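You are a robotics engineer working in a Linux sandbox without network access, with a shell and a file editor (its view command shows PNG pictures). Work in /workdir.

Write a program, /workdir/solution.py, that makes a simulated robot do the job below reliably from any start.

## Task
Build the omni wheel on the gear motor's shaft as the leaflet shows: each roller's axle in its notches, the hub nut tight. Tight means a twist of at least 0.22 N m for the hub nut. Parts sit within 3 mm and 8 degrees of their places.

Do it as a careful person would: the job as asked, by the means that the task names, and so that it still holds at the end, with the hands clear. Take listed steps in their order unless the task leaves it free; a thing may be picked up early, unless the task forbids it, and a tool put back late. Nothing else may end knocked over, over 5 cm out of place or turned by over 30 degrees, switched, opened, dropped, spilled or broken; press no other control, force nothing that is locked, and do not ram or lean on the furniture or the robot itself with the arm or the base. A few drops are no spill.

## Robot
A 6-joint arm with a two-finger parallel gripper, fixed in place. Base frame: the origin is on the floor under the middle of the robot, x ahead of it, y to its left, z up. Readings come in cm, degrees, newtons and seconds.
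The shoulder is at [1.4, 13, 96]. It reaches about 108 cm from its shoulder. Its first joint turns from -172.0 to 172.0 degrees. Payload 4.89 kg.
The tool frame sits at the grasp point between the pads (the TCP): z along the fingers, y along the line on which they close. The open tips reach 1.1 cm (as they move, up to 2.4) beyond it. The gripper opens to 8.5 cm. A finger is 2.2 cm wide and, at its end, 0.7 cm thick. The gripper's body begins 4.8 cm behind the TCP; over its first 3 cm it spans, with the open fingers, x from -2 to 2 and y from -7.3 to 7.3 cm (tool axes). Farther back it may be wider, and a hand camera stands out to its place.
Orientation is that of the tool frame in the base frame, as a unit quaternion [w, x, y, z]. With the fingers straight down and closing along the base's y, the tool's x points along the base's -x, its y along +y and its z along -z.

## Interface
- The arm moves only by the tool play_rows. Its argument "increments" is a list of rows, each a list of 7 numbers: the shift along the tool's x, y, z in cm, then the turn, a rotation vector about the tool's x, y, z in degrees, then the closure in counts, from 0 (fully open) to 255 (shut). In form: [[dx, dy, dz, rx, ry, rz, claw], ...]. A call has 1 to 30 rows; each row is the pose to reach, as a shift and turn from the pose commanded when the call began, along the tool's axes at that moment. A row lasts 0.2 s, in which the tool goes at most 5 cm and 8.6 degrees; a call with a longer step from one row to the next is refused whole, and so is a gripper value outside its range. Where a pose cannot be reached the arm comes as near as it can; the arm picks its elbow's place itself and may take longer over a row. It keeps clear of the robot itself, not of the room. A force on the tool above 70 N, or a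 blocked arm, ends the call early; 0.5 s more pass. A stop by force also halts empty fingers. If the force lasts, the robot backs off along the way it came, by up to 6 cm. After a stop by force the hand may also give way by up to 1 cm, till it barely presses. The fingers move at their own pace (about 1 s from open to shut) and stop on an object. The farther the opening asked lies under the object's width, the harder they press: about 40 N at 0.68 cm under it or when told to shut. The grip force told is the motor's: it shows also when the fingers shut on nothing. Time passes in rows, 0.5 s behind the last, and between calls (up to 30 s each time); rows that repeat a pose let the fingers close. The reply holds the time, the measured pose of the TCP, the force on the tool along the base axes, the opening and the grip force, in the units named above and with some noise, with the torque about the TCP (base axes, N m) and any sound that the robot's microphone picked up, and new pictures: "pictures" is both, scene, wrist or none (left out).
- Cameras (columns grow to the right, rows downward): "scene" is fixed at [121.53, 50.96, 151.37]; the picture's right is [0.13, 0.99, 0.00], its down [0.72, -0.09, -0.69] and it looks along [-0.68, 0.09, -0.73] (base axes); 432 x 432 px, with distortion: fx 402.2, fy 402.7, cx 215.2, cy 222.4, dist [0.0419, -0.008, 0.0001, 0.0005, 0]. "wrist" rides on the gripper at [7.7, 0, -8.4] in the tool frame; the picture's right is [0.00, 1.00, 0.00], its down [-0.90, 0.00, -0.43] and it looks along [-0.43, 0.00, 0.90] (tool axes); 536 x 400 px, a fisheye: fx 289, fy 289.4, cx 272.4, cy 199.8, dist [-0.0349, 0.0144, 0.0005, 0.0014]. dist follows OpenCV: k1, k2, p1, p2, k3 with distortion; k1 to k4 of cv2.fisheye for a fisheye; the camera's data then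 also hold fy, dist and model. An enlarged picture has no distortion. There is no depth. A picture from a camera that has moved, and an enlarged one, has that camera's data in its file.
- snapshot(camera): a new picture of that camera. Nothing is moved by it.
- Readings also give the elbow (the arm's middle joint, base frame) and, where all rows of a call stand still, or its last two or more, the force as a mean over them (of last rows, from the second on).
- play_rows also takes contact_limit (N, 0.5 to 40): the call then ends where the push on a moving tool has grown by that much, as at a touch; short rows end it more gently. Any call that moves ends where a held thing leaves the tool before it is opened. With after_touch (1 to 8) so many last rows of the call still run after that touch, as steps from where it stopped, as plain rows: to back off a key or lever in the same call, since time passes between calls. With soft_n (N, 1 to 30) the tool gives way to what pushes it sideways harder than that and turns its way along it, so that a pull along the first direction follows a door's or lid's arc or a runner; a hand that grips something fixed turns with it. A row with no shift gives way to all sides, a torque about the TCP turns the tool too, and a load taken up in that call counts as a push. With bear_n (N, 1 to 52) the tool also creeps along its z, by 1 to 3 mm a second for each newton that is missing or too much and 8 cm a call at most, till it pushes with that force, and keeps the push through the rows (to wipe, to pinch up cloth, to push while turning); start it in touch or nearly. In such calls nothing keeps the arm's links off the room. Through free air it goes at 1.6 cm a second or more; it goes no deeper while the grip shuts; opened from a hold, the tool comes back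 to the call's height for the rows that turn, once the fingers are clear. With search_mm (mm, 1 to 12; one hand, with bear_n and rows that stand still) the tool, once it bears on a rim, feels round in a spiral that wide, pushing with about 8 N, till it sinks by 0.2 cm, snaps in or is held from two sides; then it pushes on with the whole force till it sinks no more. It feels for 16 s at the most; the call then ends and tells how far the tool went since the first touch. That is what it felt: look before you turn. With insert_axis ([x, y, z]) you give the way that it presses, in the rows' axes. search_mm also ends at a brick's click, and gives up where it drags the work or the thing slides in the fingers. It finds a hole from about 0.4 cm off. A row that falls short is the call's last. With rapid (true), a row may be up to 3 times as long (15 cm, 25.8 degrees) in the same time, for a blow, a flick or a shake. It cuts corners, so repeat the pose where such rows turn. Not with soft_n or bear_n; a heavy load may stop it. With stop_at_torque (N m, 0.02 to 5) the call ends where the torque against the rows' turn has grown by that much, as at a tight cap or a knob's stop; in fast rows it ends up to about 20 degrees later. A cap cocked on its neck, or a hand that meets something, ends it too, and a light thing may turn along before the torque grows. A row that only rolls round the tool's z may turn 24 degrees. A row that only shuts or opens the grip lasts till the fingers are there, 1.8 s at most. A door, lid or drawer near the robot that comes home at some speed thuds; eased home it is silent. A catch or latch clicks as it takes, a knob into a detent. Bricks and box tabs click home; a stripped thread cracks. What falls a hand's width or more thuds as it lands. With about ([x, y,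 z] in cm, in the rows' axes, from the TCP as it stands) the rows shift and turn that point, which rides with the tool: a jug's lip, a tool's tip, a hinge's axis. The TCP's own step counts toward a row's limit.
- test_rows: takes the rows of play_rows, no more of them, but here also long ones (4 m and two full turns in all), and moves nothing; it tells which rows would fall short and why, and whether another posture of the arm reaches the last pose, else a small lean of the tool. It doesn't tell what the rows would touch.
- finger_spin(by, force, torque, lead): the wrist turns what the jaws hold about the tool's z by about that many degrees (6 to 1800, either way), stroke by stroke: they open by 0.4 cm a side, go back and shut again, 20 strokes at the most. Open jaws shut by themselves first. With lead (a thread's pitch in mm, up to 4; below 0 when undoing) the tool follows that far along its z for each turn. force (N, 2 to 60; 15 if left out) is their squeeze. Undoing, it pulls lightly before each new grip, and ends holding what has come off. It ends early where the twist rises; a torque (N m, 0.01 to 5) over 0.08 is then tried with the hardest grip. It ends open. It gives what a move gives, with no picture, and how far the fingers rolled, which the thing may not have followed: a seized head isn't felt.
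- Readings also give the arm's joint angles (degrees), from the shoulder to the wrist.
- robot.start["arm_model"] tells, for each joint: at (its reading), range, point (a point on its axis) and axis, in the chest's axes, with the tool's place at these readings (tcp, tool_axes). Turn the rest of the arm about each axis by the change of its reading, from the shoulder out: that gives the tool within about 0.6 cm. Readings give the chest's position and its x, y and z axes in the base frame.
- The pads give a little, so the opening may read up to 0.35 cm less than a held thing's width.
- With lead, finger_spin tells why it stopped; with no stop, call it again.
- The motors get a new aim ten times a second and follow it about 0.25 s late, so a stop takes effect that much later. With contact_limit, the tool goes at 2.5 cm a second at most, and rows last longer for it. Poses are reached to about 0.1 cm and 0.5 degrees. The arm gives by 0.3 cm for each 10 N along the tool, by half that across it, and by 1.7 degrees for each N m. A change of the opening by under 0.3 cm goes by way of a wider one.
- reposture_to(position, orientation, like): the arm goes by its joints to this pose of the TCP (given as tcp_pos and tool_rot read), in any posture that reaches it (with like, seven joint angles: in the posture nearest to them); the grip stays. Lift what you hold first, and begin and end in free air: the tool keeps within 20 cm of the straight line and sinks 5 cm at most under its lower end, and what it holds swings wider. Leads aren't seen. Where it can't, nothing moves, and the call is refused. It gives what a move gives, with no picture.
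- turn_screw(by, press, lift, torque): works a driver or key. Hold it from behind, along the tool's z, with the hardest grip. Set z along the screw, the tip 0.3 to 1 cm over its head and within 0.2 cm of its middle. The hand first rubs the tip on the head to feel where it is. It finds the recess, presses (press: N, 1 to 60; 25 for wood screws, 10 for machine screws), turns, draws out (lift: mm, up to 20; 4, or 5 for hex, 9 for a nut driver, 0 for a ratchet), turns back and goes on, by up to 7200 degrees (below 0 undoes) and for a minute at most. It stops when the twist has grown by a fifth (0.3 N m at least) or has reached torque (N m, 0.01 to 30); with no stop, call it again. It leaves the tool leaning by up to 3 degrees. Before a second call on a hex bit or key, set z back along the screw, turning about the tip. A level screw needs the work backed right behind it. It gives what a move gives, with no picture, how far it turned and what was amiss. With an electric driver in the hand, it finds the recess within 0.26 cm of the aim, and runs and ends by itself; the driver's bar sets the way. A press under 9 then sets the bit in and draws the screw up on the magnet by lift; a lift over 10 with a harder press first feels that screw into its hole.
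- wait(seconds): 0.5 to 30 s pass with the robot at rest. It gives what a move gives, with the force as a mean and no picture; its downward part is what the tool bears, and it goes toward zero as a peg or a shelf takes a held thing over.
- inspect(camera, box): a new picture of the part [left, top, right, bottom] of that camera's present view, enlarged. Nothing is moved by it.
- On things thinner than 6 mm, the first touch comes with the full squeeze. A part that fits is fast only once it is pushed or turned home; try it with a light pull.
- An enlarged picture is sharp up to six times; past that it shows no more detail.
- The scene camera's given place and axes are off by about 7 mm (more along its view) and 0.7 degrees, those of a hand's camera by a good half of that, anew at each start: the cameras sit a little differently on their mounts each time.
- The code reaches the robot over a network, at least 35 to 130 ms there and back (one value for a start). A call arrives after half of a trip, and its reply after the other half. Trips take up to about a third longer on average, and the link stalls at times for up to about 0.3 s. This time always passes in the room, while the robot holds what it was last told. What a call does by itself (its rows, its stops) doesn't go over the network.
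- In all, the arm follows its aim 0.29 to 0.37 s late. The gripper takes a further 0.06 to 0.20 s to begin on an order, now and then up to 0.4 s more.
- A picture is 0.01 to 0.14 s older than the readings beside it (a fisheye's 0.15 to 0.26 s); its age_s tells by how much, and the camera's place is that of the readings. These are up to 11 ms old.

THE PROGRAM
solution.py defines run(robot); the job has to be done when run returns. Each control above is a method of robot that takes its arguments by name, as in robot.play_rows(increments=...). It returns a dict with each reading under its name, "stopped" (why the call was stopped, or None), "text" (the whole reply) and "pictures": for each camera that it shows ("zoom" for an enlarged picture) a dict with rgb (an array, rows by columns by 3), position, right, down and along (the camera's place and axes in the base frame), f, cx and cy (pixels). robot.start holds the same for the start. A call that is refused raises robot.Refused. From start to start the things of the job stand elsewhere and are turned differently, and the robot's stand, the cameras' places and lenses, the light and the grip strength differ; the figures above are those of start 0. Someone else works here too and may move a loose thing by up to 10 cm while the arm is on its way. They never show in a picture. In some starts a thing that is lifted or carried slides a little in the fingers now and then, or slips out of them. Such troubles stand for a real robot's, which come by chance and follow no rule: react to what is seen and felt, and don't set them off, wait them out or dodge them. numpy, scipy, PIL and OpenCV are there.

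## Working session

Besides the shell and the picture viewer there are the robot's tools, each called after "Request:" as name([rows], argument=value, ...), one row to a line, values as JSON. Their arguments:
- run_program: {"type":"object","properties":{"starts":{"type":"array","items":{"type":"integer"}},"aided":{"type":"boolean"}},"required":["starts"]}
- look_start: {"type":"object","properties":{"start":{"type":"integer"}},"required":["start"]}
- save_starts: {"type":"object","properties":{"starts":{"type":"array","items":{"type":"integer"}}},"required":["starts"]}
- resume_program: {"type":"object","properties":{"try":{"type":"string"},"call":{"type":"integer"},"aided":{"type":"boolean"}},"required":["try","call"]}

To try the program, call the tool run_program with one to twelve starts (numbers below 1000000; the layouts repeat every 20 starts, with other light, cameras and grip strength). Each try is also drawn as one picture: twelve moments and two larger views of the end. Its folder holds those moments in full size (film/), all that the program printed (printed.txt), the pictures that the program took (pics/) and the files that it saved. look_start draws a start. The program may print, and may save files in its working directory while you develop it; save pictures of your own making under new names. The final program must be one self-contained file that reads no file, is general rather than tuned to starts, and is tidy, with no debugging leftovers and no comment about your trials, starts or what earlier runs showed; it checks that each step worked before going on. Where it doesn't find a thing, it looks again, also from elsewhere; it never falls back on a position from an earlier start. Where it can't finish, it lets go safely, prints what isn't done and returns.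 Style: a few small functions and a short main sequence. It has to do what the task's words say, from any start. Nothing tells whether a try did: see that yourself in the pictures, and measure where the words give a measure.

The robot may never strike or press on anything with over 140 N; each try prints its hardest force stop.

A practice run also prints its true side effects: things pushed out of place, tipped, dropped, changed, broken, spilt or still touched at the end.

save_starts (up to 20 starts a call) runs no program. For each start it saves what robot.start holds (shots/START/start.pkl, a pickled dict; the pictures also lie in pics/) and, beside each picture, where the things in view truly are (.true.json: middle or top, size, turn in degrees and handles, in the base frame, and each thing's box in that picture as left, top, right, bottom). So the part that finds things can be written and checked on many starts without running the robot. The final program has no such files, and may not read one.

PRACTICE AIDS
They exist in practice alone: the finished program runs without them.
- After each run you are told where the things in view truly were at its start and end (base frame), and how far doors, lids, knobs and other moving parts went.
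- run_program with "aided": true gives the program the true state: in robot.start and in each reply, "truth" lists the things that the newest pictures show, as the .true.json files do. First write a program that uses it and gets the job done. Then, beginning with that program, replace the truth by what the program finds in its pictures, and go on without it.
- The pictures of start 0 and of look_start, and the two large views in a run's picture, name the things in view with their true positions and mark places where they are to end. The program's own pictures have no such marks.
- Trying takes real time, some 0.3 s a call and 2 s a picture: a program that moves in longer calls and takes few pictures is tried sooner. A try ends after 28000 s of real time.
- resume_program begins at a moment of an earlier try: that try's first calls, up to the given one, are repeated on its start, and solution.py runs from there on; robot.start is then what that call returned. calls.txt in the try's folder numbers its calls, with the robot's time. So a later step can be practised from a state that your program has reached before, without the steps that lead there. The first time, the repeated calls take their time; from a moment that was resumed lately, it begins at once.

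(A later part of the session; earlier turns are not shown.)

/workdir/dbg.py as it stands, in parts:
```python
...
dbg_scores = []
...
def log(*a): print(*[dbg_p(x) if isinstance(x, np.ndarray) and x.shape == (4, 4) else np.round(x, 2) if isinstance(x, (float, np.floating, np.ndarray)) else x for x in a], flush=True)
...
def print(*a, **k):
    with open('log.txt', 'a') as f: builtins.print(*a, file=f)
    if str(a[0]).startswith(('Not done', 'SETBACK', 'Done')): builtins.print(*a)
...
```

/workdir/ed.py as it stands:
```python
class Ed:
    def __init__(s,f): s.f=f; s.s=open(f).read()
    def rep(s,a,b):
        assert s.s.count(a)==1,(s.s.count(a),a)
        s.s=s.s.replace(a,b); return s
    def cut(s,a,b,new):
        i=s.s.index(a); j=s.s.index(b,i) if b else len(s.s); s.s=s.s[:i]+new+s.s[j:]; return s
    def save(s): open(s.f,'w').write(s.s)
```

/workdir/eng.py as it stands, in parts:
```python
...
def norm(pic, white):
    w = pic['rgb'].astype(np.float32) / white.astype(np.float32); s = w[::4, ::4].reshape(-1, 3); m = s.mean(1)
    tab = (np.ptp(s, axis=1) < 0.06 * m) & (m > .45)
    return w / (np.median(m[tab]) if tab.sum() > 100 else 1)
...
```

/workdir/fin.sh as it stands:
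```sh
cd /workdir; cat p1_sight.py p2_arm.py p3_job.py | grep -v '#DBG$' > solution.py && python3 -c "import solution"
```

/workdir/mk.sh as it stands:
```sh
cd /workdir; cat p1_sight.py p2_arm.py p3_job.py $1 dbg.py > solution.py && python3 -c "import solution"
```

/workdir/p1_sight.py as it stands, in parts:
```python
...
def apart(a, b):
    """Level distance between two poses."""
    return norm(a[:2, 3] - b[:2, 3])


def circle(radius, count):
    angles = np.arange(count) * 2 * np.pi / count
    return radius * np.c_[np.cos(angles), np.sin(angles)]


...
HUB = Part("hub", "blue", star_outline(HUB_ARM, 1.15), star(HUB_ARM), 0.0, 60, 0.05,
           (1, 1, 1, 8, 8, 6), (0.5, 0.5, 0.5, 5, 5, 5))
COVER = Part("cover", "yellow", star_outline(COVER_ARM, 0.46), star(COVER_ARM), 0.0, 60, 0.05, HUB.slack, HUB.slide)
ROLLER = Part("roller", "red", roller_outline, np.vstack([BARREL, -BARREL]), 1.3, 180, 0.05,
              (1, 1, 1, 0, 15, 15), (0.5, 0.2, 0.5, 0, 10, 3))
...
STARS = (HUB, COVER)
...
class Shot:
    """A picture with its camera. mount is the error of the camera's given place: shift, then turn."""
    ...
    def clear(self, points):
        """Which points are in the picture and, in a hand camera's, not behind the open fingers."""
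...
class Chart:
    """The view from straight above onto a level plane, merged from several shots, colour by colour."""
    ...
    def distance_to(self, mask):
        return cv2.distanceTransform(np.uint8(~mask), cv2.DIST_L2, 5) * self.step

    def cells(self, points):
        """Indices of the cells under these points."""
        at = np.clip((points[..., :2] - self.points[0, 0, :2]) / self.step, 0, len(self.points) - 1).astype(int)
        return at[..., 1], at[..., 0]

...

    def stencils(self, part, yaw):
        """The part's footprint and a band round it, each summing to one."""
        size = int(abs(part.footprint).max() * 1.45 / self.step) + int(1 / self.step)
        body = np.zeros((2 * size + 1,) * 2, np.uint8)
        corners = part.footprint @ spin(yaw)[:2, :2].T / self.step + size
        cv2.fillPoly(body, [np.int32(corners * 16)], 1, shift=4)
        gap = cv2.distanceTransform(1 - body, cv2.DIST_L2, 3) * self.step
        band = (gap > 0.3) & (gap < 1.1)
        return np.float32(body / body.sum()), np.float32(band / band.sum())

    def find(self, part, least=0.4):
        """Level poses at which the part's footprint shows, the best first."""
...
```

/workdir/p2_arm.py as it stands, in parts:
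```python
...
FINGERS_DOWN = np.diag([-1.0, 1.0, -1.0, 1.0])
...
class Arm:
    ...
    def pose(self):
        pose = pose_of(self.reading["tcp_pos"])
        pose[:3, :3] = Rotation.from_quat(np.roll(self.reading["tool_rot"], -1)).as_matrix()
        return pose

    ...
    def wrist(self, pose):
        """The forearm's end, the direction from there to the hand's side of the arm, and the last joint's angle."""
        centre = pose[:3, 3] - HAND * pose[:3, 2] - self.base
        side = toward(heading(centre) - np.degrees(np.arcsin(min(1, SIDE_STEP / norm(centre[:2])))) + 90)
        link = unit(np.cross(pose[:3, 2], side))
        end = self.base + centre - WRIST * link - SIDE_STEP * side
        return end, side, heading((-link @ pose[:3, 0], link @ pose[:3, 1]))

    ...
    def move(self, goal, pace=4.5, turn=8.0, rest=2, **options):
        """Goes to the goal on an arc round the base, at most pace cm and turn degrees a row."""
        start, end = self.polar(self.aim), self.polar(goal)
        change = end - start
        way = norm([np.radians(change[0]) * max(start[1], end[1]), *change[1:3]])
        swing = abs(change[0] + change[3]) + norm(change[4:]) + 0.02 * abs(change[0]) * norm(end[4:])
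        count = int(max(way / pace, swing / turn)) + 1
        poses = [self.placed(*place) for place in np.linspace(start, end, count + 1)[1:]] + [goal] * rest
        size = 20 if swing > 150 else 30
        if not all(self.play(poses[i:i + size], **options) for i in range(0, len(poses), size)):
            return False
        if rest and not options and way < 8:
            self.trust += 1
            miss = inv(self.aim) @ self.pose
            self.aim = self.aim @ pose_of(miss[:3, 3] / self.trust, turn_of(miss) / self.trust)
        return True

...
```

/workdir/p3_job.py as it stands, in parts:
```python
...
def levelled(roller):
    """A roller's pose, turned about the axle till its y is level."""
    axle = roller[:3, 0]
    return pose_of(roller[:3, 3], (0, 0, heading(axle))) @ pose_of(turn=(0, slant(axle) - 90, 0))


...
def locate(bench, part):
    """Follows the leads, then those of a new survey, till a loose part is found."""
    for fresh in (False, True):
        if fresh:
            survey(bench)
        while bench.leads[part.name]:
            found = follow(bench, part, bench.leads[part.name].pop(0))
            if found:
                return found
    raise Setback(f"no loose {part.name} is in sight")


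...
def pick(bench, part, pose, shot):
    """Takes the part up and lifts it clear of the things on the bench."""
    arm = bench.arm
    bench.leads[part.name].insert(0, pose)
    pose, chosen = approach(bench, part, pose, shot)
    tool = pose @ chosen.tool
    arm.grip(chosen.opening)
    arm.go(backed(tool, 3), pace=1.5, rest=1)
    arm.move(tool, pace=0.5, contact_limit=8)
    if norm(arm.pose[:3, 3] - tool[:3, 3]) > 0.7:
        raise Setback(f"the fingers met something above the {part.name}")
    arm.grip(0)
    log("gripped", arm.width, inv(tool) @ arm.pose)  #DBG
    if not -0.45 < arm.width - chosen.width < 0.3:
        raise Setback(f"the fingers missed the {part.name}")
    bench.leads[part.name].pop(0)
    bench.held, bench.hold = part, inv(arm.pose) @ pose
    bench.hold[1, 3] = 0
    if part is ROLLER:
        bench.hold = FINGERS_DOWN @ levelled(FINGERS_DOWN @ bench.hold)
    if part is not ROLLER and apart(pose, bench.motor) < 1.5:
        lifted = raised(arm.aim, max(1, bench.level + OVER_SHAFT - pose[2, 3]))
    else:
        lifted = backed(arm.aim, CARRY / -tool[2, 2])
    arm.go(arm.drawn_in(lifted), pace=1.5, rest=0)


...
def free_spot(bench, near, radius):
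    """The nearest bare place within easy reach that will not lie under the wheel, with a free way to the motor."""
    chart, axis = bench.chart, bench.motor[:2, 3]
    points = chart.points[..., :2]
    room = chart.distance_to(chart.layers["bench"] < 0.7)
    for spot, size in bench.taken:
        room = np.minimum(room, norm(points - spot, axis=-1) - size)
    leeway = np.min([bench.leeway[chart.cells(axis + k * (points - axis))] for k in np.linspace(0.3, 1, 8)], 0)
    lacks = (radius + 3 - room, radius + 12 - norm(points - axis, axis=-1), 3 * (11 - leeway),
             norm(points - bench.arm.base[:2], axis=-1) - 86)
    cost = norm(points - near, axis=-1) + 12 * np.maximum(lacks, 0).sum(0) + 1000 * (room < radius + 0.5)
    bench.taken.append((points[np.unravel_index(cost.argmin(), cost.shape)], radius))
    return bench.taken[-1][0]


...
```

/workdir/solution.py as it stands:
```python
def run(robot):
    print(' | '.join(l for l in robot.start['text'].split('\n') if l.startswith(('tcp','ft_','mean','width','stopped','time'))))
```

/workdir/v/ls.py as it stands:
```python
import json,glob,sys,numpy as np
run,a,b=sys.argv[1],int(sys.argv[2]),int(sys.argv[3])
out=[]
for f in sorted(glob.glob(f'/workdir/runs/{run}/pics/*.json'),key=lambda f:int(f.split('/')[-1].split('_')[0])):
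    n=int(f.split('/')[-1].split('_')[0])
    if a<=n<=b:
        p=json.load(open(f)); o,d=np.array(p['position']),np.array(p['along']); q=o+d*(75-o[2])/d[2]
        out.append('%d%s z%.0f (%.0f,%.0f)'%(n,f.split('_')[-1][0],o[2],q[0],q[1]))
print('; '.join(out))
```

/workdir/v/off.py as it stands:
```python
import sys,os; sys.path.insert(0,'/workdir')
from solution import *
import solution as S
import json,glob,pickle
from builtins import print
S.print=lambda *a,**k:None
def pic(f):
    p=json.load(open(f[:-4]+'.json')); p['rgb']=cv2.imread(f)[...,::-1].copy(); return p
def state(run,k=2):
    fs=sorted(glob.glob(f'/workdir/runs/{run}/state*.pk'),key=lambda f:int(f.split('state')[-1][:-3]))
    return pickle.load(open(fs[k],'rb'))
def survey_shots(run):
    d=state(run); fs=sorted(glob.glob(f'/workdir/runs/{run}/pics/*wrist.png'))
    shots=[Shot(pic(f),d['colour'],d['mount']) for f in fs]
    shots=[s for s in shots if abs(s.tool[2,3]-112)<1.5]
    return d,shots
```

```bash
cd /workdir && sh mk.sh && python3 - <<'EOF'
import glob,re,numpy as np
M=[]
for f in sorted(glob.glob('runs/0[12][3-9]_start*/log.txt')):
    L=open(f).read().split('\n')
    for i,l in enumerate(L):
        if l.startswith('gripped'):
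            m=re.search(r"stopped: (.*) F .*miss \[(\S+) (\S+) (\S+) \|",L[i-1])
            if m and not m[1].strip():
                v=np.array(m.groups()[1:],float); M.append(np.linalg.norm(v))
                if M[-1]>.33: print(f[5:-8],i,v)
print(len(M),np.percentile(M,[50,90,99]).round(2))
EOF
grep -c SHORT runs/02[357]_start*/log.txt | grep -v ":0"; grep -h SHORT runs/0*/log.txt | head -3 | cut -c1-330
cat > v/w5.py <<'EOF'
from off import *
import re
for run in sorted(glob.glob('/workdir/runs/02[37]_start*'))+sorted(glob.glob('/workdir/runs/018_start*')):
    run=run.split('/')[-1]; d=state(run); c=Chart.__new__(Chart); c.__dict__.update(d['chart'])
    edge=c.distance_to(~(d['usable']|(d['leeway']==0)))-1.5
    P=[np.array(m,float) for m in re.findall(r"^aside \[(\S+) (\S+)",open(f'/workdir/runs/{run}/log.txt').read(),re.M)][:4]
    print(run[4:],' '.join('%.0f'%edge[c.cells(p)] for p in P),end='; ')
EOF
cd v; python3 w5.py
```

```text
027_start108 49 [ 0.41  0.36 -0.39]
558 [0.09 0.17 0.24]
runs/027_start108/log.txt:1
   SHORT time_s: 360.8 | tcp_pos: [82.7, 50.67, 81.75] | tool_rot: [0.079, 0.476, 0.875, -0.042] | ft_force: [0.1, -0.3, -0.9] | wrist_torque: [-0.01, -0.02, -0.01] | width: 2.6 | grip_force: 20.2 | joint angles: [27.7, 80.6, 0.0, 5.8, 87.4, 100.1, 84.8] | elbow: [42.98, 20.32, 102.75] | out of reach, approached as far as the
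   SHORT time_s: 362.1 | tcp_pos: [82.83, 50.73, 81.39] | tool_rot: [0.079, 0.476, 0.875, -0.042] | ft_force: [0.2, 0.1, -0.5] | wrist_torque: [-0.02, 0.01, -0.01] | width: 2.6 | grip_force: 19.9 | joint angles: [27.7, 83.0, 0.0, 1.3, 85.3, 100.1, 84.8] | elbow: [43.0, 20.35, 101.36] | out of reach, approached as far as the a
   SHORT time_s: 1176.9 | tcp_pos: [27.64, 34.67, 117.74] | tool_rot: [0.077, -0.482, 0.872, 0.044] | ft_force: [-0.1, -0.4, 0.1] | wrist_torque: [0.0, 0.0, 0.01] | width: 8.5 | grip_force: 0.1 | joint angles: [36.4, -20.4, 0.0, 104.4, 93.5, 86.1, -21.0] | elbow: [-6.01, -8.34, 135.73] | out of reach, approached as far as the
start20 18 16; start21 12 16 16 4; start22 18 13 16; start23 10 17 5 16; start25 16 17 5; start27 34; start28 18 6 6; start33 32 35 18; start37 17 34; start44 17 17 16 5; start49 15 32 33; start66 17 17 33 17; start102 17 13 16; start108 18 5 17; start24 5 16 18; start29 15 32 28 15; start35 17 21 21 11; start39 16 12 18; start46 17 33 16 12; start51 16 13 25 20; 
```

```bash
cd /workdir && python3 - <<'EOF'
from ed import Ed
e=Ed('p2_arm.py')
e.rep('''            self.trust += 1
            miss = inv(self.aim) @ self.pose
''','''            miss = inv(self.aim) @ self.pose
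            self.trust = self.trust + 1 if norm(miss[:3, 3]) < 0.35 else 1.2
''').save()
e=Ed('p3_job.py')
e.rep('''    """The nearest bare place within easy reach that will not lie under the wheel, with a free way to the motor."""''',
'''    """The nearest bare place in easy reach, away from the bench's edge and the wheel, with a free way to the motor."""''')
e.rep('''    lacks = (radius + 3 - room, radius + 12 - norm(points - axis, axis=-1), 3 * (11 - leeway),
             norm(points - bench.arm.base[:2], axis=-1) - 86)
''','''    inland = chart.distance_to(~bench.usable & (bench.leeway > 0))
    lacks = (radius + 3 - room, radius + 12 - norm(points - axis, axis=-1), 3 * (11 - leeway), 13 - inland,
             3 * (norm(points - bench.arm.base[:2], axis=-1) - 84))
''').save()
EOF
sh mk.sh; cat > v/w6.py <<'EOF'
from off import *
import re,types
ims=[]
for run in ['023_start21','023_start23','023_start25','023_start28','023_start44','023_start22','023_start37','023_start33']:
    d=state(run); b=types.SimpleNamespace(**d); c=Chart.__new__(Chart); c.__dict__.update(d['chart']); b.chart=c; b.taken=[]; b.arm=types.SimpleNamespace(base=d['base'])
    near=[l for l in b.leads['roller'] if apart(l,b.motor)<13]; near.sort(key=lambda l:-apart(l,b.motor))
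    near+= [l for l in b.leads['roller'] if norm(l[:2,3]-b.arm.base[:2])>88]
    edge=c.distance_to(~(d['usable']|(d['leeway']==0)))-1.5
    im=np.uint8(np.dstack([c.layers['bench']]*3)*200).copy(); im[b.leeway==0]=(120,0,120)
    px=lambda p:tuple(int(v) for v in (p[:2]-c.points[0,0,:2])/c.step)
    o=[]
    for p,r in [(l[:2,3],2.1) for l in near]+[(b.leads['nut'][0][:2,3],1.8),(b.leads['cover'][0][:2,3],7.2)]:
        s=free_spot(b,p,r); cv2.circle(im,px(s),int(r*4),(0,0,255),2); cv2.line(im,px(s),px(p),(0,160,255),1)
        o.append('e%.0f/r%.0f/m%.0f'%(edge[c.cells(s)],norm(s-b.arm.base[:2]),norm(s-b.motor[:2,3])))
    print(run[4:],' '.join(o)); ims.append(im[::-1][100:460,60:500])
cv2.imwrite('m.png',cv2.resize(np.vstack([np.hstack(ims[:4]),np.hstack(ims[4:])]),None,fx=.85,fy=.85,interpolation=cv2.INTER_AREA))
EOF
cd v; python3 w6.py
```

```text
start21 e12/r61/m25 e15/r84/m15 e16/r69/m14 e14/r80/m13 e29/r85/m41
start23 e17/r70/m14 e16/r63/m27 e11/r84/m21 e15/r84/m15 e29/r85/m41
start25 e17/r68/m14 e34/r79/m29 e22/r66/m27 e30/r81/m37 e15/r84/m15 e24/r85/m46
start28 e18/r69/m15 e20/r64/m28 e17/r84/m13 e18/r66/m21 e28/r82/m42
start44 e17/r82/m15 e17/r65/m14 e16/r58/m29 e15/r62/m20 e30/r78/m14 e15/r78/m13 e30/r80/m41
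start22 e18/r61/m14 e13/r75/m20 e16/r58/m22 e24/r82/m17 e27/r82/m41
start37 e18/r69/m14 e21/r64/m27 e34/r77/m29 e30/r79/m36 e24/r82/m47
start33 e32/r82/m16 e18/r69/m17 e12/r63/m22 e14/r73/m40 e11/r84/m42
```

View /workdir/v/m.png

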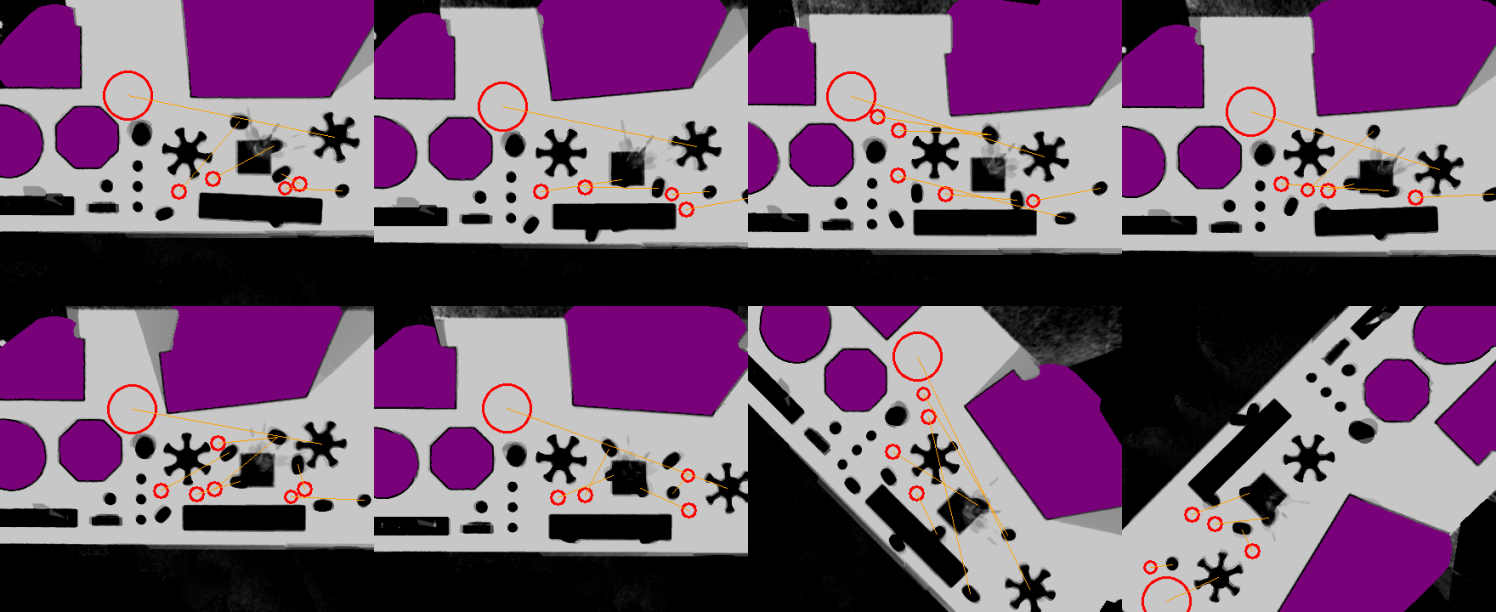

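```bash
cd /workdir && python3 - <<'EOF'
from ed import Ed
e=Ed('p1_sight.py')
e.rep('''    def stencils(self, part, yaw):''','''    def erase(self, part, pose):
        """Marks the place from which a part has been taken as bare."""
        near = norm(self.points[..., :2] - pose[:2, 3], axis=-1) < abs(part.footprint).max() + 1
        self.layers["bench"][self.distance_to(near & (self.layers[part.colour] > 0.2)) < 1] = 1

    def stencils(self, part, yaw):''').save()
e=Ed('p3_job.py')
e.rep('''        bench.hold = FINGERS_DOWN @ levelled(FINGERS_DOWN @ bench.hold)
''','''        bench.hold = FINGERS_DOWN @ levelled(FINGERS_DOWN @ bench.hold)
    if part in STARS:
        bench.chart.erase(part, pose)
''').save()
EOF
sh mk.sh; cat > v/w6.py <<'EOF'
from off import *
import re,types
ims=[]
for run in ['023_start21','023_start23','023_start25','023_start28','023_start44','023_start22','023_start37','023_start33']:
    d,shots=survey_shots(run); b=types.SimpleNamespace(**d); c=Chart(shots[:6],(*(d['chart']['points'][0,0,:2]+70),d['level']+1),70); b.chart=c; b.taken=[]; b.arm=types.SimpleNamespace(base=d['base'])
    near=[l for l in b.leads['roller'] if apart(l,b.motor)<13]; near.sort(key=lambda l:-apart(l,b.motor))
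    far= [l for l in b.leads['roller'] if norm(l[:2,3]-b.arm.base[:2])>88 and apart(l,b.motor)>=13]
    edge=c.distance_to(~(d['usable']|(d['leeway']==0)))-1.5
    px=lambda p:tuple(int(v) for v in (p[:2]-c.points[0,0,:2])/c.step)
    o=[]; D=[]
    for p,r in [(l[:2,3],2.1) for l in near]+[(None,0)]+[(l[:2,3],2.1) for l in far]+[(b.leads['nut'][0][:2,3],1.8),(b.motor[:2,3],7.2)]:
        if p is None: c.erase(HUB,b.leads['hub'][0]); continue
        if r>7: c.erase(COVER,b.leads['cover'][0])
        s=free_spot(b,p,r); D.append((s,p,r))
        o.append('e%.0f/r%.0f/m%.0f'%(edge[c.cells(s)],norm(s-b.arm.base[:2]),norm(s-b.motor[:2,3])))
    im=np.uint8(np.dstack([c.layers['bench']]*3)*200).copy(); im[b.leeway==0]=(120,0,120)
    for s,p,r in D: cv2.circle(im,px(s),int(r*4),(0,0,255),2); cv2.line(im,px(s),px(p),(0,160,255),1)
    print(run[4:],' '.join(o)); ims.append(im[::-1][100:460,60:500])
cv2.imwrite('m.png',cv2.resize(np.vstack([np.hstack(ims[:4]),np.hstack(ims[4:])]),None,fx=.75,fy=.75,interpolation=cv2.INTER_AREA))
EOF
cd v; python3 w6.py
```

```text
start21 e12/r61/m25 e15/r84/m15 e16/r69/m14 e23/r75/m14 e30/r78/m23
start23 e17/r70/m14 e16/r63/m27 e32/r84/m14 e15/r84/m15 e26/r75/m22
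start25 e17/r68/m14 e34/r79/m29 e24/r74/m14 e31/r78/m18 e27/r83/m41
start28 e18/r69/m15 e20/r64/m28 e30/r80/m14 e30/r77/m20 e28/r82/m42
start44 e17/r82/m15 e17/r65/m14 e16/r58/m29 e15/r62/m20 e23/r70/m15 e30/r73/m24
start22 e18/r61/m14 e13/r75/m20 e16/r58/m22 e24/r82/m17 e29/r70/m19
start37 e18/r69/m14 e21/r64/m27 e25/r74/m14 e33/r83/m14 e34/r78/m24
start33 e32/r82/m16 e18/r69/m17 e12/r63/m22 e14/r73/m40 e25/r77/m19
```

View /workdir/v/m.png

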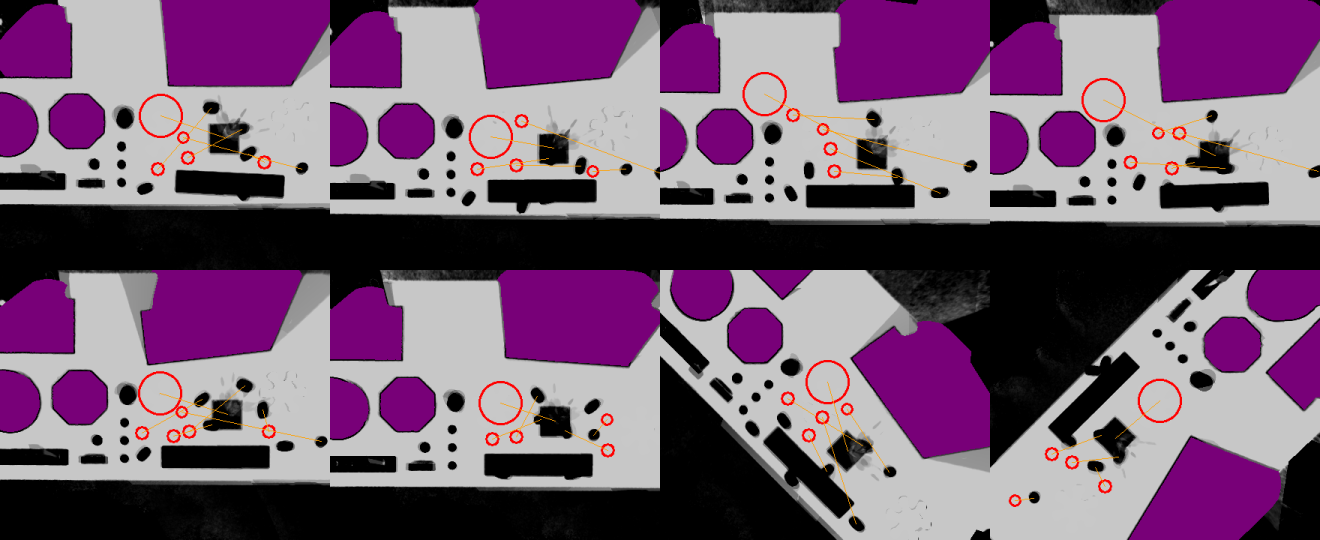

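```bash
cd /workdir && python3 - <<'EOF'
from ed import Ed
e=Ed('p3_job.py')
e.rep('''    bench.leads[part.name].pop(0)
    bench.held, bench.hold''','''    bench.leads[part.name].pop(0)
    bench.taken = [(spot, size) for spot, size in bench.taken if norm(spot - pose[:2, 3]) > 2]
    bench.held, bench.hold''')
e.rep('''"""The nearest bare place in easy reach, away from the bench's edge and the wheel, with a free way to the motor."""''','''"""The nearest bare place in easy reach, well off the bench's edge and the wheel, with a free way to it."""''')
e.save()
EOF
sh fin.sh; cp solution.py sol_final_v2.py; awk 'length>120{print NR": "length}' solution.py; grep -cE "dbg|DBG|truth" solution.py
```

```text
0
```

Request:
run_program(starts=[112,113,114,115,116,117,118,119,128,121,123,125])

```text
start 112: the program ran to its end; ended at 928 s after 481 calls; force stops 0; side effects: none; picture: runs/030_start112/film.png
truly, at the start (base frame, cm): notched hub middle [36.4, 71.5, 75.5], turned 86.0 degrees; hub cover middle [75.9, 68.4, 74.9], turned 94.0 degrees; roller middle [60.1, 74.0, 75.3], turned 125.0 degrees; roller middle [37.9, 58.2, 75.3], turned -95.0 degrees; roller middle [49.3, 59.5, 75.3], turned 48.0 degrees; roller middle [57.5, 60.3, 75.3], turned -103.0 degrees; roller middle [57.9, 51.2, 76.1], turned 0.0 degrees; roller middle [45.8, 47.1, 76.0], turned 179.0 degrees; hub nut middle [49.0, 77.7, 74.8], turned -86.0 degrees; roller board middle [48.9, 51.3, 74.5], turned 0.0 degrees
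truly, at the end (base frame, cm): notched hub middle [53.0, 66.8, 83.1], turned 60.0 degrees; hub cover middle [53.0, 66.8, 83.7], turned 120.0 degrees; roller middle [46.9, 66.8, 82.4], turned 180.0 degrees; roller middle [58.9, 66.8, 82.4], turned 0.0 degrees; roller middle [55.9, 61.6, 82.4], turned 120.0 degrees; roller middle [50.0, 71.9, 82.4], turned -60.0 degrees; roller middle [56.0, 72.0, 82.4], turned -120.0 degrees; roller middle [49.9, 61.6, 82.4], turned 60.0 degrees; hub nut middle [53.0, 66.8, 85.5], turned -9.0 degrees; roller board middle [48.9, 51.3, 74.5], turned 0.0 degrees; leaflet middle [55.4, 96.1, 87.3], turned 16.0 degrees; laser scanner middle [19.5, 72.8, 75.9], turned 0.0 degrees; thumb nut middle [18.5, 63.8, 74.8], turned -90.0 degrees
Setback: the fingers missed the roller.
Done: the wheel is built and its nut is tight.

start 113: the program ran to its end; ended at 901 s after 449 calls; force stops 0; side effects: none; picture: runs/030_start113/film.png
truly, at the start (base frame, cm): notched hub middle [72.4, -38.2, 75.5], turned 93.0 degrees; hub cover middle [45.9, -73.4, 74.9], turned 50.0 degrees; roller middle [54.2, -47.9, 75.9], turned 93.0 degrees; roller middle [55.7, -24.6, 75.3], turned -18.0 degrees; roller middle [51.5, -26.8, 75.3], turned -90.0 degrees; roller middle [52.4, -58.6, 75.3], turned -98.0 degrees; roller middle [60.2, -54.9, 75.9], turned 158.0 degrees; roller middle [43.6, -49.9, 76.1], turned 49.0 degrees; hub nut middle [32.1, -69.1, 74.8], turned -20.0 degrees; roller board middle [52.1, -35.8, 74.5], turned -135.0 degrees; thumb nut middle [73.0, -14.4, 74.8], turned 135.0 degrees; thumb nut middle [77.3, -18.6, 74.8], turned 135.0 degrees
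truly, at the end (base frame, cm): notched hub middle [59.3, -49.4, 83.1], turned 104.0 degrees; hub cover middle [59.3, -49.4, 83.7], turned 45.0 degrees; roller middle [55.0, -53.5, 82.4], turned 45.0 degrees; roller middle [57.8, -43.6, 82.4], turned 105.0 degrees; roller middle [65.1, -50.9, 82.4], turned 164.0 degrees; roller middle [63.5, -45.2, 82.4], turned -136.0 degrees; roller middle [60.7, -55.2, 82.4], turned -75.0 degrees; roller middle [53.5, -47.7, 82.4], turned -16.0 degrees; hub nut middle [59.3, -49.4, 85.5], turned -22.0 degrees; roller board middle [52.1, -35.8, 74.5], turned -135.0 degrees; leaflet middle [81.9, -71.5, 87.3], turned -121.0 degrees; laser scanner middle [87.2, -29.9, 75.9], turned -135.0 degrees; thumb nut middle [81.5, -22.8, 74.8], turned 135.0 degrees
Setback: the fingers missed the roller.
Done: the wheel is built and its nut is tight.

start 114: the program ran to its end; ended at 1057 s after 548 calls; force stops 0; side effects: none; picture: runs/030_start114/film.png
truly, at the start (base frame, cm): notched hub middle [37.5, 73.9, 75.5], turned -161.0 degrees; hub cover middle [68.0, 76.5, 74.9], turned -37.0 degrees; roller middle [23.3, 56.2, 75.4], turned -10.0 degrees; roller middle [59.1, 59.7, 76.1], turned -75.0 degrees; roller middle [39.9, 64.8, 75.3], turned 65.0 degrees; roller middle [69.7, 59.0, 75.3], turned -1.0 degrees; roller middle [86.5, 57.1, 75.3], turned -146.0 degrees; roller middle [50.9, 63.8, 75.3], turned 80.0 degrees; hub nut middle [78.4, 54.5, 74.8], turned 85.0 degrees; thumb nut middle [18.5, 56.8, 74.8], turned -90.0 degrees
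truly, at the end (base frame, cm): notched hub middle [53.0, 71.8, 83.1], turned -120.0 degrees; hub cover middle [53.0, 71.8, 83.7], turned -60.0 degrees; roller middle [50.0, 77.0, 82.4], turned -60.0 degrees; roller middle [50.0, 66.6, 82.4], turned -120.0 degrees; roller middle [55.9, 66.6, 82.4], turned -60.0 degrees; roller middle [59.0, 71.8, 82.4], turned 0.0 degrees; roller middle [55.9, 77.0, 82.4], turned 60.0 degrees; roller middle [47.0, 71.8, 82.4], turned -180.0 degrees; hub nut middle [53.0, 71.8, 85.5], turned 97.0 degrees; roller board middle [47.3, 56.7, 74.5], turned -2.0 degrees; leaflet middle [56.3, 100.6, 87.3], turned -5.0 degrees; laser scanner middle [19.5, 77.8, 75.9], turned 0.0 degrees
Setback: the arm was stopped: stopped in row 2: the held thing left the tool.
Setback: the roller is not where it was.
Setback: the arm was stopped: stopped in row 3: the held thing left the tool.
Done: the wheel is built and its nut is tight.

start 115: the program ran to its end; ended at 754 s after 377 calls; force stops 0; side effects: none; picture: runs/030_start115/film.png
truly, at the start (base frame, cm): notched hub middle [73.1, 18.1, 75.5], turned -30.0 degrees; hub cover middle [106.4, -17.0, 74.9], turned 123.0 degrees; roller middle [76.1, 1.2, 75.3], turned 6.0 degrees; roller middle [57.1, 0.1, 75.3], turned -132.0 degrees; roller middle [85.9, 6.4, 75.9], turned -128.0 degrees; roller middle [82.0, -16.9, 76.1], turned 135.0 degrees; roller middle [76.9, -9.9, 76.1], turned -45.0 degrees; roller middle [65.5, 9.4, 75.3], turned -151.0 degrees; hub nut middle [92.0, -10.4, 74.8], turned -57.0 degrees; camera mast middle [34.7, 32.2, 79.9], turned -45.0 degrees; antenna middle [31.0, 35.9, 79.2], turned -135.0 degrees; top deck middle [53.4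, 41.0, 76.7], turned -45.0 degrees; rover base middle [36.3, 56.1, 82.0], turned -45.0 degrees; long spacer middle [24.6, 42.3, 77.3], turned -45.0 degrees; stop cap middle [47.6, 27.1, 75.2], turned -45.0 degrees; long spacer middle [21.4, 45.5, 77.3], turned -45.0 degrees
truly, at the end (base frame, cm): notched hub middle [84.7, 2.7, 83.1], turned -45.0 degrees; hub cover middle [84.7, 2.7, 83.7], turned 135.0 degrees; roller middle [80.5, 7.0, 82.4], turned 135.0 degrees; roller middle [89.0, -1.6, 82.4], turned -45.0 degrees; roller middle [86.3, 8.5, 82.4], turned -105.0 degrees; roller middle [90.5, 4.3, 82.4], turned 15.0 degrees; roller middle [78.9, 1.2, 82.4], turned -165.0 degrees; roller middle [83.1, -3.1, 82.4], turned -105.0 degrees; hub nut middle [84.7, 2.7, 85.5], turned -85.0 degrees; roller board middle [70.5, -3.5, 74.5], turned -45.0 degrees; leaflet middle [110.3, 14.0, 87.3], turned -53.0 degrees; laser scanner middle [65.3, 30.6, 75.9], turned -45.0 degrees; thumb nut middle [58.2, 25.0, 74.8], turned -135.0 degrees
Done: the wheel is built and its nut is tight.

start 116: the program ran to its end; ended at 788 s after 408 calls; force stops 0; side effects: none; picture: runs/030_start116/film.png
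truly, at the start (base frame, cm): notched hub middle [22.8, 73.4, 75.5], turned 3.0 degrees; hub cover middle [59.6, 72.1, 74.9], turned 122.0 degrees; roller middle [37.4, 64.2, 75.3], turned 104.0 degrees; roller middle [59.0, 56.1, 75.4], turned 132.0 degrees; roller middle [36.4, 52.6, 75.3], turned -85.0 degrees; roller middle [14.4, 56.5, 75.3], turned -136.0 degrees; roller middle [70.0, 54.8, 75.3], turned -112.0 degrees; roller middle [45.5, 63.2, 75.3], turned -90.0 degrees; hub nut middle [73.4, 63.2, 74.8], turned -55.0 degrees
truly, at the end (base frame, cm): notched hub middle [43.0, 71.8, 83.1], turned -60.0 degrees; hub cover middle [43.0, 71.8, 83.7], turned 120.0 degrees; roller middle [46.1, 66.7, 82.4], turned 121.0 degrees; roller middle [40.0, 77.0, 82.4], turned 120.0 degrees; roller middle [40.0, 66.6, 82.4], turned 60.0 degrees; roller middle [45.9, 77.0, 82.4], turned -120.0 degrees; roller middle [49.1, 71.9, 82.4], turned 0.0 degrees; roller middle [37.0, 71.8, 82.4], turned 0.0 degrees; hub nut middle [43.0, 71.8, 85.5], turned -61.0 degrees; roller board middle [39.0, 57.5, 74.5], turned 0.0 degrees; leaflet middle [51.4, 100.6, 87.3], turned 9.0 degrees; laser scanner middle [9.5, 77.8, 75.9], turned 0.0 degrees; thumb nut middle [8.5, 68.8, 74.8], turned -90.0 degrees
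Done: the wheel is built and its nut is tight.

start 117: the program ran to its end; ended at 1378 s after 845 calls; force stops 0; side effects: none; picture: runs/030_start117/film.png
truly, at the start (base frame, cm): notched hub middle [80.6, 14.6, 75.5], turned -56.0 degrees; hub cover middle [109.3, -23.9, 74.9], turned -45.0 degrees; roller middle [66.7, 9.3, 75.3], turned 36.0 degrees; roller middle [56.2, 6.7, 75.3], turned 43.0 degrees; roller middle [69.2, -10.1, 75.3], turned 37.0 degrees; roller middle [80.9, -7.5, 75.9], turned -49.0 degrees; roller middle [92.6, 1.1, 75.9], turned -113.0 degrees; roller middle [90.8, -25.0, 75.3], turned 44.0 degrees; hub nut middle [102.4, -7.8, 74.8], turned 42.0 degrees; roller board middle [75.3, -8.1, 74.5], turned -45.0 degrees
truly, at the end (base frame, cm): notched hub middle [88.2, -0.8, 83.1], turned -105.0 degrees; hub cover middle [109.3, -23.9, 74.9], turned -45.0 degrees; roller middle [89.8, 5.0, 82.3], turned 77.0 degrees; roller middle [88.6, 12.9, 75.3], turned 149.0 degrees; roller middle [79.7, 10.5, 75.3], turned 24.0 degrees; roller middle [84.0, 3.4, 82.3], turned -45.0 degrees; roller middle [92.6, 1.1, 75.9], turned -113.0 degrees; roller middle [75.4, 4.5, 75.3], turned 83.0 degrees; hub nut middle [102.4, -7.8, 74.8], turned 42.0 degrees; roller board middle [75.3, -8.1, 74.5], turned -45.0 degrees; leaflet middle [109.4, 19.1, 87.3], turned -54.0 degrees; laser scanner middle [68.8, 27.1, 75.9], turned -45.0 degrees; thumb nut middle [61.7, 21.4, 74.8], turned -135.0 degrees; thumb nut middle [57.5, 17.2, 74.8], turned -135.0 degrees; thumb nut middle [53.2, 12.9, 74.8], turned -135.0 degrees; stop cap middle [51.1, 23.5, 75.2], turned -45.0 degrees
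Setback: no loose roller is in sight.
Setback: no loose roller is in sight.
Setback: no loose roller is in sight.
Setback: no loose roller is in sight.
Setback: no loose roller is in sight.
Setback: no loose roller is in sight.
Setback: no loose roller is in sight.
Setback: the fingers met something above the roller.
Setback: the fingers met something above the roller.
Setback: the fingers met something above the roller.
Setback: the fingers met something above the roller.
Setback: the fingers met something above the roller.
Setback: the fingers met something above the roller.
Setback: the fingers met something above the roller.
Not done: free what lies under the wheel, make room for the wheel, put the hub on the shaft, lay the six rollers in their notches, put the cover on, screw the nut tight. The trouble: the fingers met something above the roller.

start 118: the program ran to its end; ended at 906 s after 445 calls; force stops 0; side effects: none; picture: runs/030_start118/film.png
truly, at the start (base frame, cm): notched hub middle [83.1, 7.0, 75.5], turned 155.0 degrees; hub cover middle [77.2, -26.4, 74.9], turned -83.0 degrees; roller middle [75.7, -3.7, 75.4], turned -47.0 degrees; roller middle [61.7, -5.7, 76.1], turned -121.0 degrees; roller middle [72.6, -10.1, 75.9], turned 177.0 degrees; roller middle [90.3, -39.0, 75.3], turned -135.0 degrees; roller middle [78.2, -38.4, 75.3], turned -71.0 degrees; roller middle [59.5, -29.4, 76.1], turned 99.0 degrees; hub nut middle [63.1, -42.2, 74.8], turned -154.0 degrees; thumb nut middle [61.8, 21.5, 74.8], turned 180.0 degrees; thumb nut middle [67.8, 21.5, 74.8], turned 180.0 degrees; roller board middle [61.6, -11.6, 74.5], turned -91.0 degrees; thumb nut middle [73.8, 21.5, 74.8], turned 180.0 degrees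; stereo camera middle [61.3, 31.5, 75.3], turned -90.0 degrees; stop cap middle [67.8, 30.5, 75.2], turned -90.0 degrees; laser scanner middle [82.8, 20.5, 75.9], turned -90.0 degrees
truly, at the end (base frame, cm): notched hub middle [76.8, -13.0, 83.1], turned 149.0 degrees; hub cover middle [76.8, -13.0, 83.7], turned -151.0 degrees; roller middle [76.7, -19.0, 82.4], turned -91.0 degrees; roller middle [81.9, -16.1, 82.4], turned -30.0 degrees; roller middle [76.9, -6.9, 82.4], turned 89.0 degrees; roller middle [82.1, -10.1, 82.4], turned -151.0 degrees; roller middle [71.6, -15.8, 82.4], turned -151.0 degrees; roller middle [71.6, -9.9, 82.4], turned 149.0 degrees; hub nut middle [76.8, -13.0, 85.5], turned 123.0 degrees; roller board middle [61.6, -11.7, 74.5], turned -91.0 degrees; leaflet middle [106.3, -7.5, 87.3], turned -98.0 degrees; laser scanner middle [82.8, 20.5, 75.9], turned -90.0 degrees; thumb nut middle [73.8, 21.5, 74.8], turned 180.0 degrees
Setback: the roller is not where it was.
Setback: the arm was stopped: stopped in row 3: the held thing left the tool.
Done: the wheel is built and its nut is tight.

start 119: the program ran to its end; ended at 794 s after 412 calls; force stops 0; side effects: none; picture: runs/030_start119/film.png
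truly, at the start (base frame, cm): notched hub middle [32.5, 69.5, 75.5], turned -88.0 degrees; hub cover middle [73.6, 66.6, 74.9], turned -46.0 degrees; roller middle [26.4, 62.1, 75.3], turned -90.0 degrees; roller middle [45.7, 54.5, 76.1], turned 71.0 degrees; roller middle [50.7, 72.9, 75.6], turned -163.0 degrees; roller middle [20.2, 53.3, 75.5], turned 89.0 degrees; roller middle [58.6, 66.9, 75.3], turned 87.0 degrees; roller middle [63.1, 47.8, 75.3], turned -45.0 degrees; hub nut middle [68.0, 49.3, 74.8], turned -52.0 degrees
truly, at the end (base frame, cm): notched hub middle [48.0, 66.8, 83.1], turned -121.0 degrees; hub cover middle [48.0, 66.8, 83.7], turned -61.0 degrees; roller middle [45.0, 61.7, 82.4], turned -121.0 degrees; roller middle [54.0, 66.8, 82.4], turned -1.0 degrees; roller middle [42.0, 66.9, 82.4], turned 179.0 degrees; roller middle [51.1, 72.0, 82.4], turned 59.0 degrees; roller middle [50.9, 61.6, 82.4], turned 120.0 degrees; roller middle [45.1, 72.1, 82.4], turned 120.0 degrees; hub nut middle [48.0, 66.8, 85.5], turned -58.0 degrees; roller board middle [40.2, 52.3, 74.5], turned -4.0 degrees; leaflet middle [37.3, 94.3, 87.3], turned 6.0 degrees; laser scanner middle [14.5, 72.8, 75.9], turned 0.0 degrees; thumb nut middle [13.5, 63.8, 74.8], turned -90.0 degrees
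Done: the wheel is built and its nut is tight.

start 128: the program ran to its end; ended at 873 s after 442 calls; force stops 0; side effects: none; picture: runs/030_start128/film.png
truly, at the start (base frame, cm): notched hub middle [37.9, 68.6, 75.5], turned -85.0 degrees; hub cover middle [76.7, 64.0, 74.9], turned 171.0 degrees; roller middle [32.6, 52.6, 75.3], turned 155.0 degrees; roller middle [58.0, 45.2, 76.1], turned 34.0 degrees; roller middle [50.7, 59.2, 75.4], turned 83.0 degrees; roller middle [42.9, 49.9, 76.2], turned -142.0 degrees; roller middle [60.9, 56.9, 75.9], turned -86.0 degrees; roller middle [91.9, 56.2, 75.3], turned 109.0 degrees; hub nut middle [57.0, 74.8, 74.8], turned -29.0 degrees; thumb nut middle [23.5, 46.8, 74.8], turned -90.0 degrees
truly, at the end (base frame, cm): notched hub middle [58.0, 61.8, 83.1], turned -118.0 degrees; hub cover middle [58.0, 61.8, 83.7], turned -178.0 degrees; roller middle [61.1, 56.7, 82.4], turned 122.0 degrees; roller middle [60.8, 67.1, 82.4], turned -118.0 degrees; roller middle [54.9, 66.9, 82.4], turned 121.0 degrees; roller middle [55.1, 56.5, 82.4], turned 62.0 degrees; roller middle [52.0, 61.6, 82.4], turned 2.0 degrees; roller middle [64.0, 62.0, 82.4], turned -179.0 degrees; hub nut middle [58.0, 61.8, 85.5], turned -65.0 degrees; roller board middle [57.9, 48.5, 74.5], turned 2.0 degrees; leaflet middle [60.6, 90.9, 87.3], turned 5.0 degrees; laser scanner middle [24.5, 67.8, 75.9], turned 0.0 degrees; thumb nut middle [23.5, 58.8, 74.8], turned -90.0 degrees
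Setback: the fingers missed the roller.
Done: the wheel is built and its nut is tight.

start 121: the program ran to its end; ended at 815 s after 436 calls; force stops 0; side effects: none; picture: runs/030_start121/film.png
truly, at the start (base frame, cm): notched hub middle [33.1, 67.8, 75.5], turned -161.0 degrees; hub cover middle [77.0, 72.8, 74.9], turned 75.0 degrees; roller middle [26.4, 49.7, 75.3], turned -69.0 degrees; roller middle [60.6, 61.2, 75.3], turned -52.0 degrees; roller middle [42.9, 52.9, 76.2], turned -93.0 degrees; roller middle [58.3, 48.0, 76.1], turned 33.0 degrees; roller middle [57.7, 69.1, 75.9], turned 98.0 degrees; roller middle [48.4, 76.5, 75.3], turned 84.0 degrees; hub nut middle [78.8, 56.6, 74.8], turned 12.0 degrees
truly, at the end (base frame, cm): notched hub middle [53.0, 66.8, 83.1], turned 180.0 degrees; hub cover middle [53.0, 66.8, 83.7], turned 60.0 degrees; roller middle [59.0, 66.8, 82.4], turned -1.0 degrees; roller middle [55.9, 61.6, 82.4], turned -60.0 degrees; roller middle [56.1, 72.0, 82.4], turned -120.0 degrees; roller middle [50.0, 61.6, 82.4], turned -120.0 degrees; roller middle [47.0, 66.8, 82.4], turned -180.0 degrees; roller middle [50.1, 72.0, 82.4], turned 120.0 degrees; hub nut middle [53.0, 66.8, 85.5], turned 9.0 degrees; roller board middle [54.8, 51.5, 74.5], turned -3.0 degrees; leaflet middle [54.9, 94.0, 87.3], turned 0.0 degrees; laser scanner middle [19.5, 72.8, 75.9], turned 0.0 degrees; thumb nut middle [18.5, 63.8, 74.8], turned -90.0 degrees
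Done: the wheel is built and its nut is tight.

start 123: the program ran to its end; ended at 858 s after 441 calls; force stops 0; side effects: none; picture: runs/030_start123/film.png
truly, at the start (base frame, cm): notched hub middle [33.3, 71.1, 75.5], turned 30.0 degrees; hub cover middle [73.5, 73.5, 74.9], turned -44.0 degrees; roller middle [61.6, 60.6, 75.3], turned 170.0 degrees; roller middle [42.2, 47.5, 75.7], turned -12.0 degrees; roller middle [50.1, 49.5, 76.1], turned -72.0 degrees; roller middle [24.4, 49.7, 75.3], turned -37.0 degrees; roller middle [50.7, 62.8, 75.9], turned -124.0 degrees; roller middle [89.0, 57.8, 75.3], turned -139.0 degrees; hub nut middle [77.1, 59.6, 74.8], turned 145.0 degrees; roller board middle [49.0, 52.5, 74.5], turned 0.0 degrees; thumb nut middle [18.5, 51.8, 74.8], turned -90.0 degrees; thumb nut middle [18.5, 57.8, 74.8], turned -90.0 degrees; thumb nut middle [18.5, 63.8, 74.8], turned -90.0 degrees; stereo camera middle [8.5, 51.3, 75.3], turned 0.0 degrees; stop cap middle [9.5, 57.8, 75.2], turned 0.0 degrees
truly, at the end (base frame, cm): notched hub middle [53.0, 66.8, 83.1], turned -3.0 degrees; hub cover middle [53.0, 66.8, 83.7], turned -63.0 degrees; roller middle [50.2, 72.1, 82.4], turned 117.0 degrees; roller middle [49.7, 61.7, 82.4], turned -123.0 degrees; roller middle [56.3, 71.8, 82.4], turned -124.0 degrees; roller middle [59.0, 66.4, 82.4], turned -3.0 degrees; roller middle [47.0, 67.0, 82.4], turned -3.0 degrees; roller middle [55.8, 61.4, 82.4], turned 117.0 degrees; hub nut middle [53.0, 66.8, 85.5], turned 139.0 degrees; roller board middle [49.0, 52.5, 74.5], turned 0.0 degrees; leaflet middle [50.5, 98.1, 87.3], turned 5.0 degrees; laser scanner middle [19.5, 72.8, 75.9], turned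 0.0 degrees; thumb nut middle [18.5, 63.8, 74.8], turned -90.0 degrees
Done: the wheel is built and its nut is tight.

start 125: the program ran to its end; ended at 858 s after 458 calls; force stops 0; side effects: none; picture: runs/030_start125/film.png
truly, at the start (base frame, cm): notched hub middle [42.2, 67.9, 75.5], turned -2.0 degrees; hub cover middle [74.7, 67.2, 74.9], turned -107.0 degrees; roller middle [30.6, 48.1, 75.3], turned -150.0 degrees; roller middle [36.7, 55.8, 75.3], turned -178.0 degrees; roller middle [51.0, 47.5, 76.1], turned 0.0 degrees; roller middle [80.1, 48.4, 75.3], turned -87.0 degrees; roller middle [58.2, 72.9, 75.3], turned 45.0 degrees; roller middle [66.1, 53.9, 75.3], turned 15.0 degrees; hub nut middle [90.7, 57.5, 74.8], turned 39.0 degrees
truly, at the end (base frame, cm): notched hub middle [58.0, 61.8, 83.1], turned -63.0 degrees; hub cover middle [58.0, 61.8, 83.7], turned -123.0 degrees; roller middle [60.8, 56.5, 82.4], turned 118.0 degrees; roller middle [54.7, 56.8, 82.4], turned 58.0 degrees; roller middle [61.2, 66.9, 82.4], turned -123.0 degrees; roller middle [64.0, 61.6, 82.4], turned 178.0 degrees; roller middle [55.1, 67.1, 82.4], turned -63.0 degrees; roller middle [52.0, 62.1, 82.4], turned -2.0 degrees; hub nut middle [58.0, 61.8, 85.5], turned -16.0 degrees; roller board middle [54.0, 47.5, 74.5], turned 0.0 degrees; leaflet middle [66.8, 90.2, 87.3], turned 5.0 degrees; laser scanner middle [24.5, 67.8, 75.9], turned 0.0 degrees
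Setback: the arm was stopped: stopped in row 2: the held thing left the tool.
Done: the wheel is built and its nut is tight.
```

```bash
cd /workdir; python3 v/ls.py 030_start117 20 135; cat > v/w7.py <<'EOF'
from off import *
run='030_start117'; d=state('023_start37')
fs=sorted(glob.glob(f'/workdir/runs/{run}/pics/*wrist.png')); P=[pic(f) for f in fs]
col=np.median(P[1]['rgb'][150:250,200:340].reshape(-1,3),0); print(col,d['colour'])
shots=[s for s in (Shot(p,col,np.zeros(6)) for p in P) if abs(s.tool[2,3]-112)<1.5][:6]
c=Chart(shots,(80,10,75),70); S.dbg_scores.clear()
for p,s in zip(c.find(ROLLER,0.2),S.dbg_scores): print(p[:2,3].round(0),s,end='; ')
EOF
sh mk.sh; cd v; python3 w7.py
```

```text
20z z93 (86,16); 23z z101 (80,20); 25z z100 (76,26); 28w z120 (62,34); 30w z116 (102,49); 33w z117 (114,-2); 35w z116 (100,-52); 38w z120 (61,-36); 40w z120 (72,-1); 43z z99 (86,10); 47z z99 (86,-12); 49z z100 (86,-8); 53z z93 (81,-7); 64z z88 (75,5); 78z z100 (85,16); 81z z92 (81,15); 96z z100 (92,-2); 108z z102 (91,-5); 111z z102 (92,3); 113z z102 (91,-5); 116z z102 (91,3); 118z z101 (80,5); 121z z91 (75,5); 135z z95 (85,5)
[179. 190. 168.] [182. 197. 177.]
[ 91. -25.] 0.84; [66. 10.] 0.84; [ 69. -10.] 0.84; [56.  7.] 0.83; [81. -8.] 0.79; [51. 24.] 0.52; [108.  20.] 0.45; [93.  1.] 0.36; [110.   6.] 0.32; [113.   3.] 0.31; [116.  20.] 0.24; [122.  10.] 0.23; [126.   6.] 0.23; [111.  27.] 0.23; [113.  17.] 0.22; [115.  10.] 0.21; 
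```

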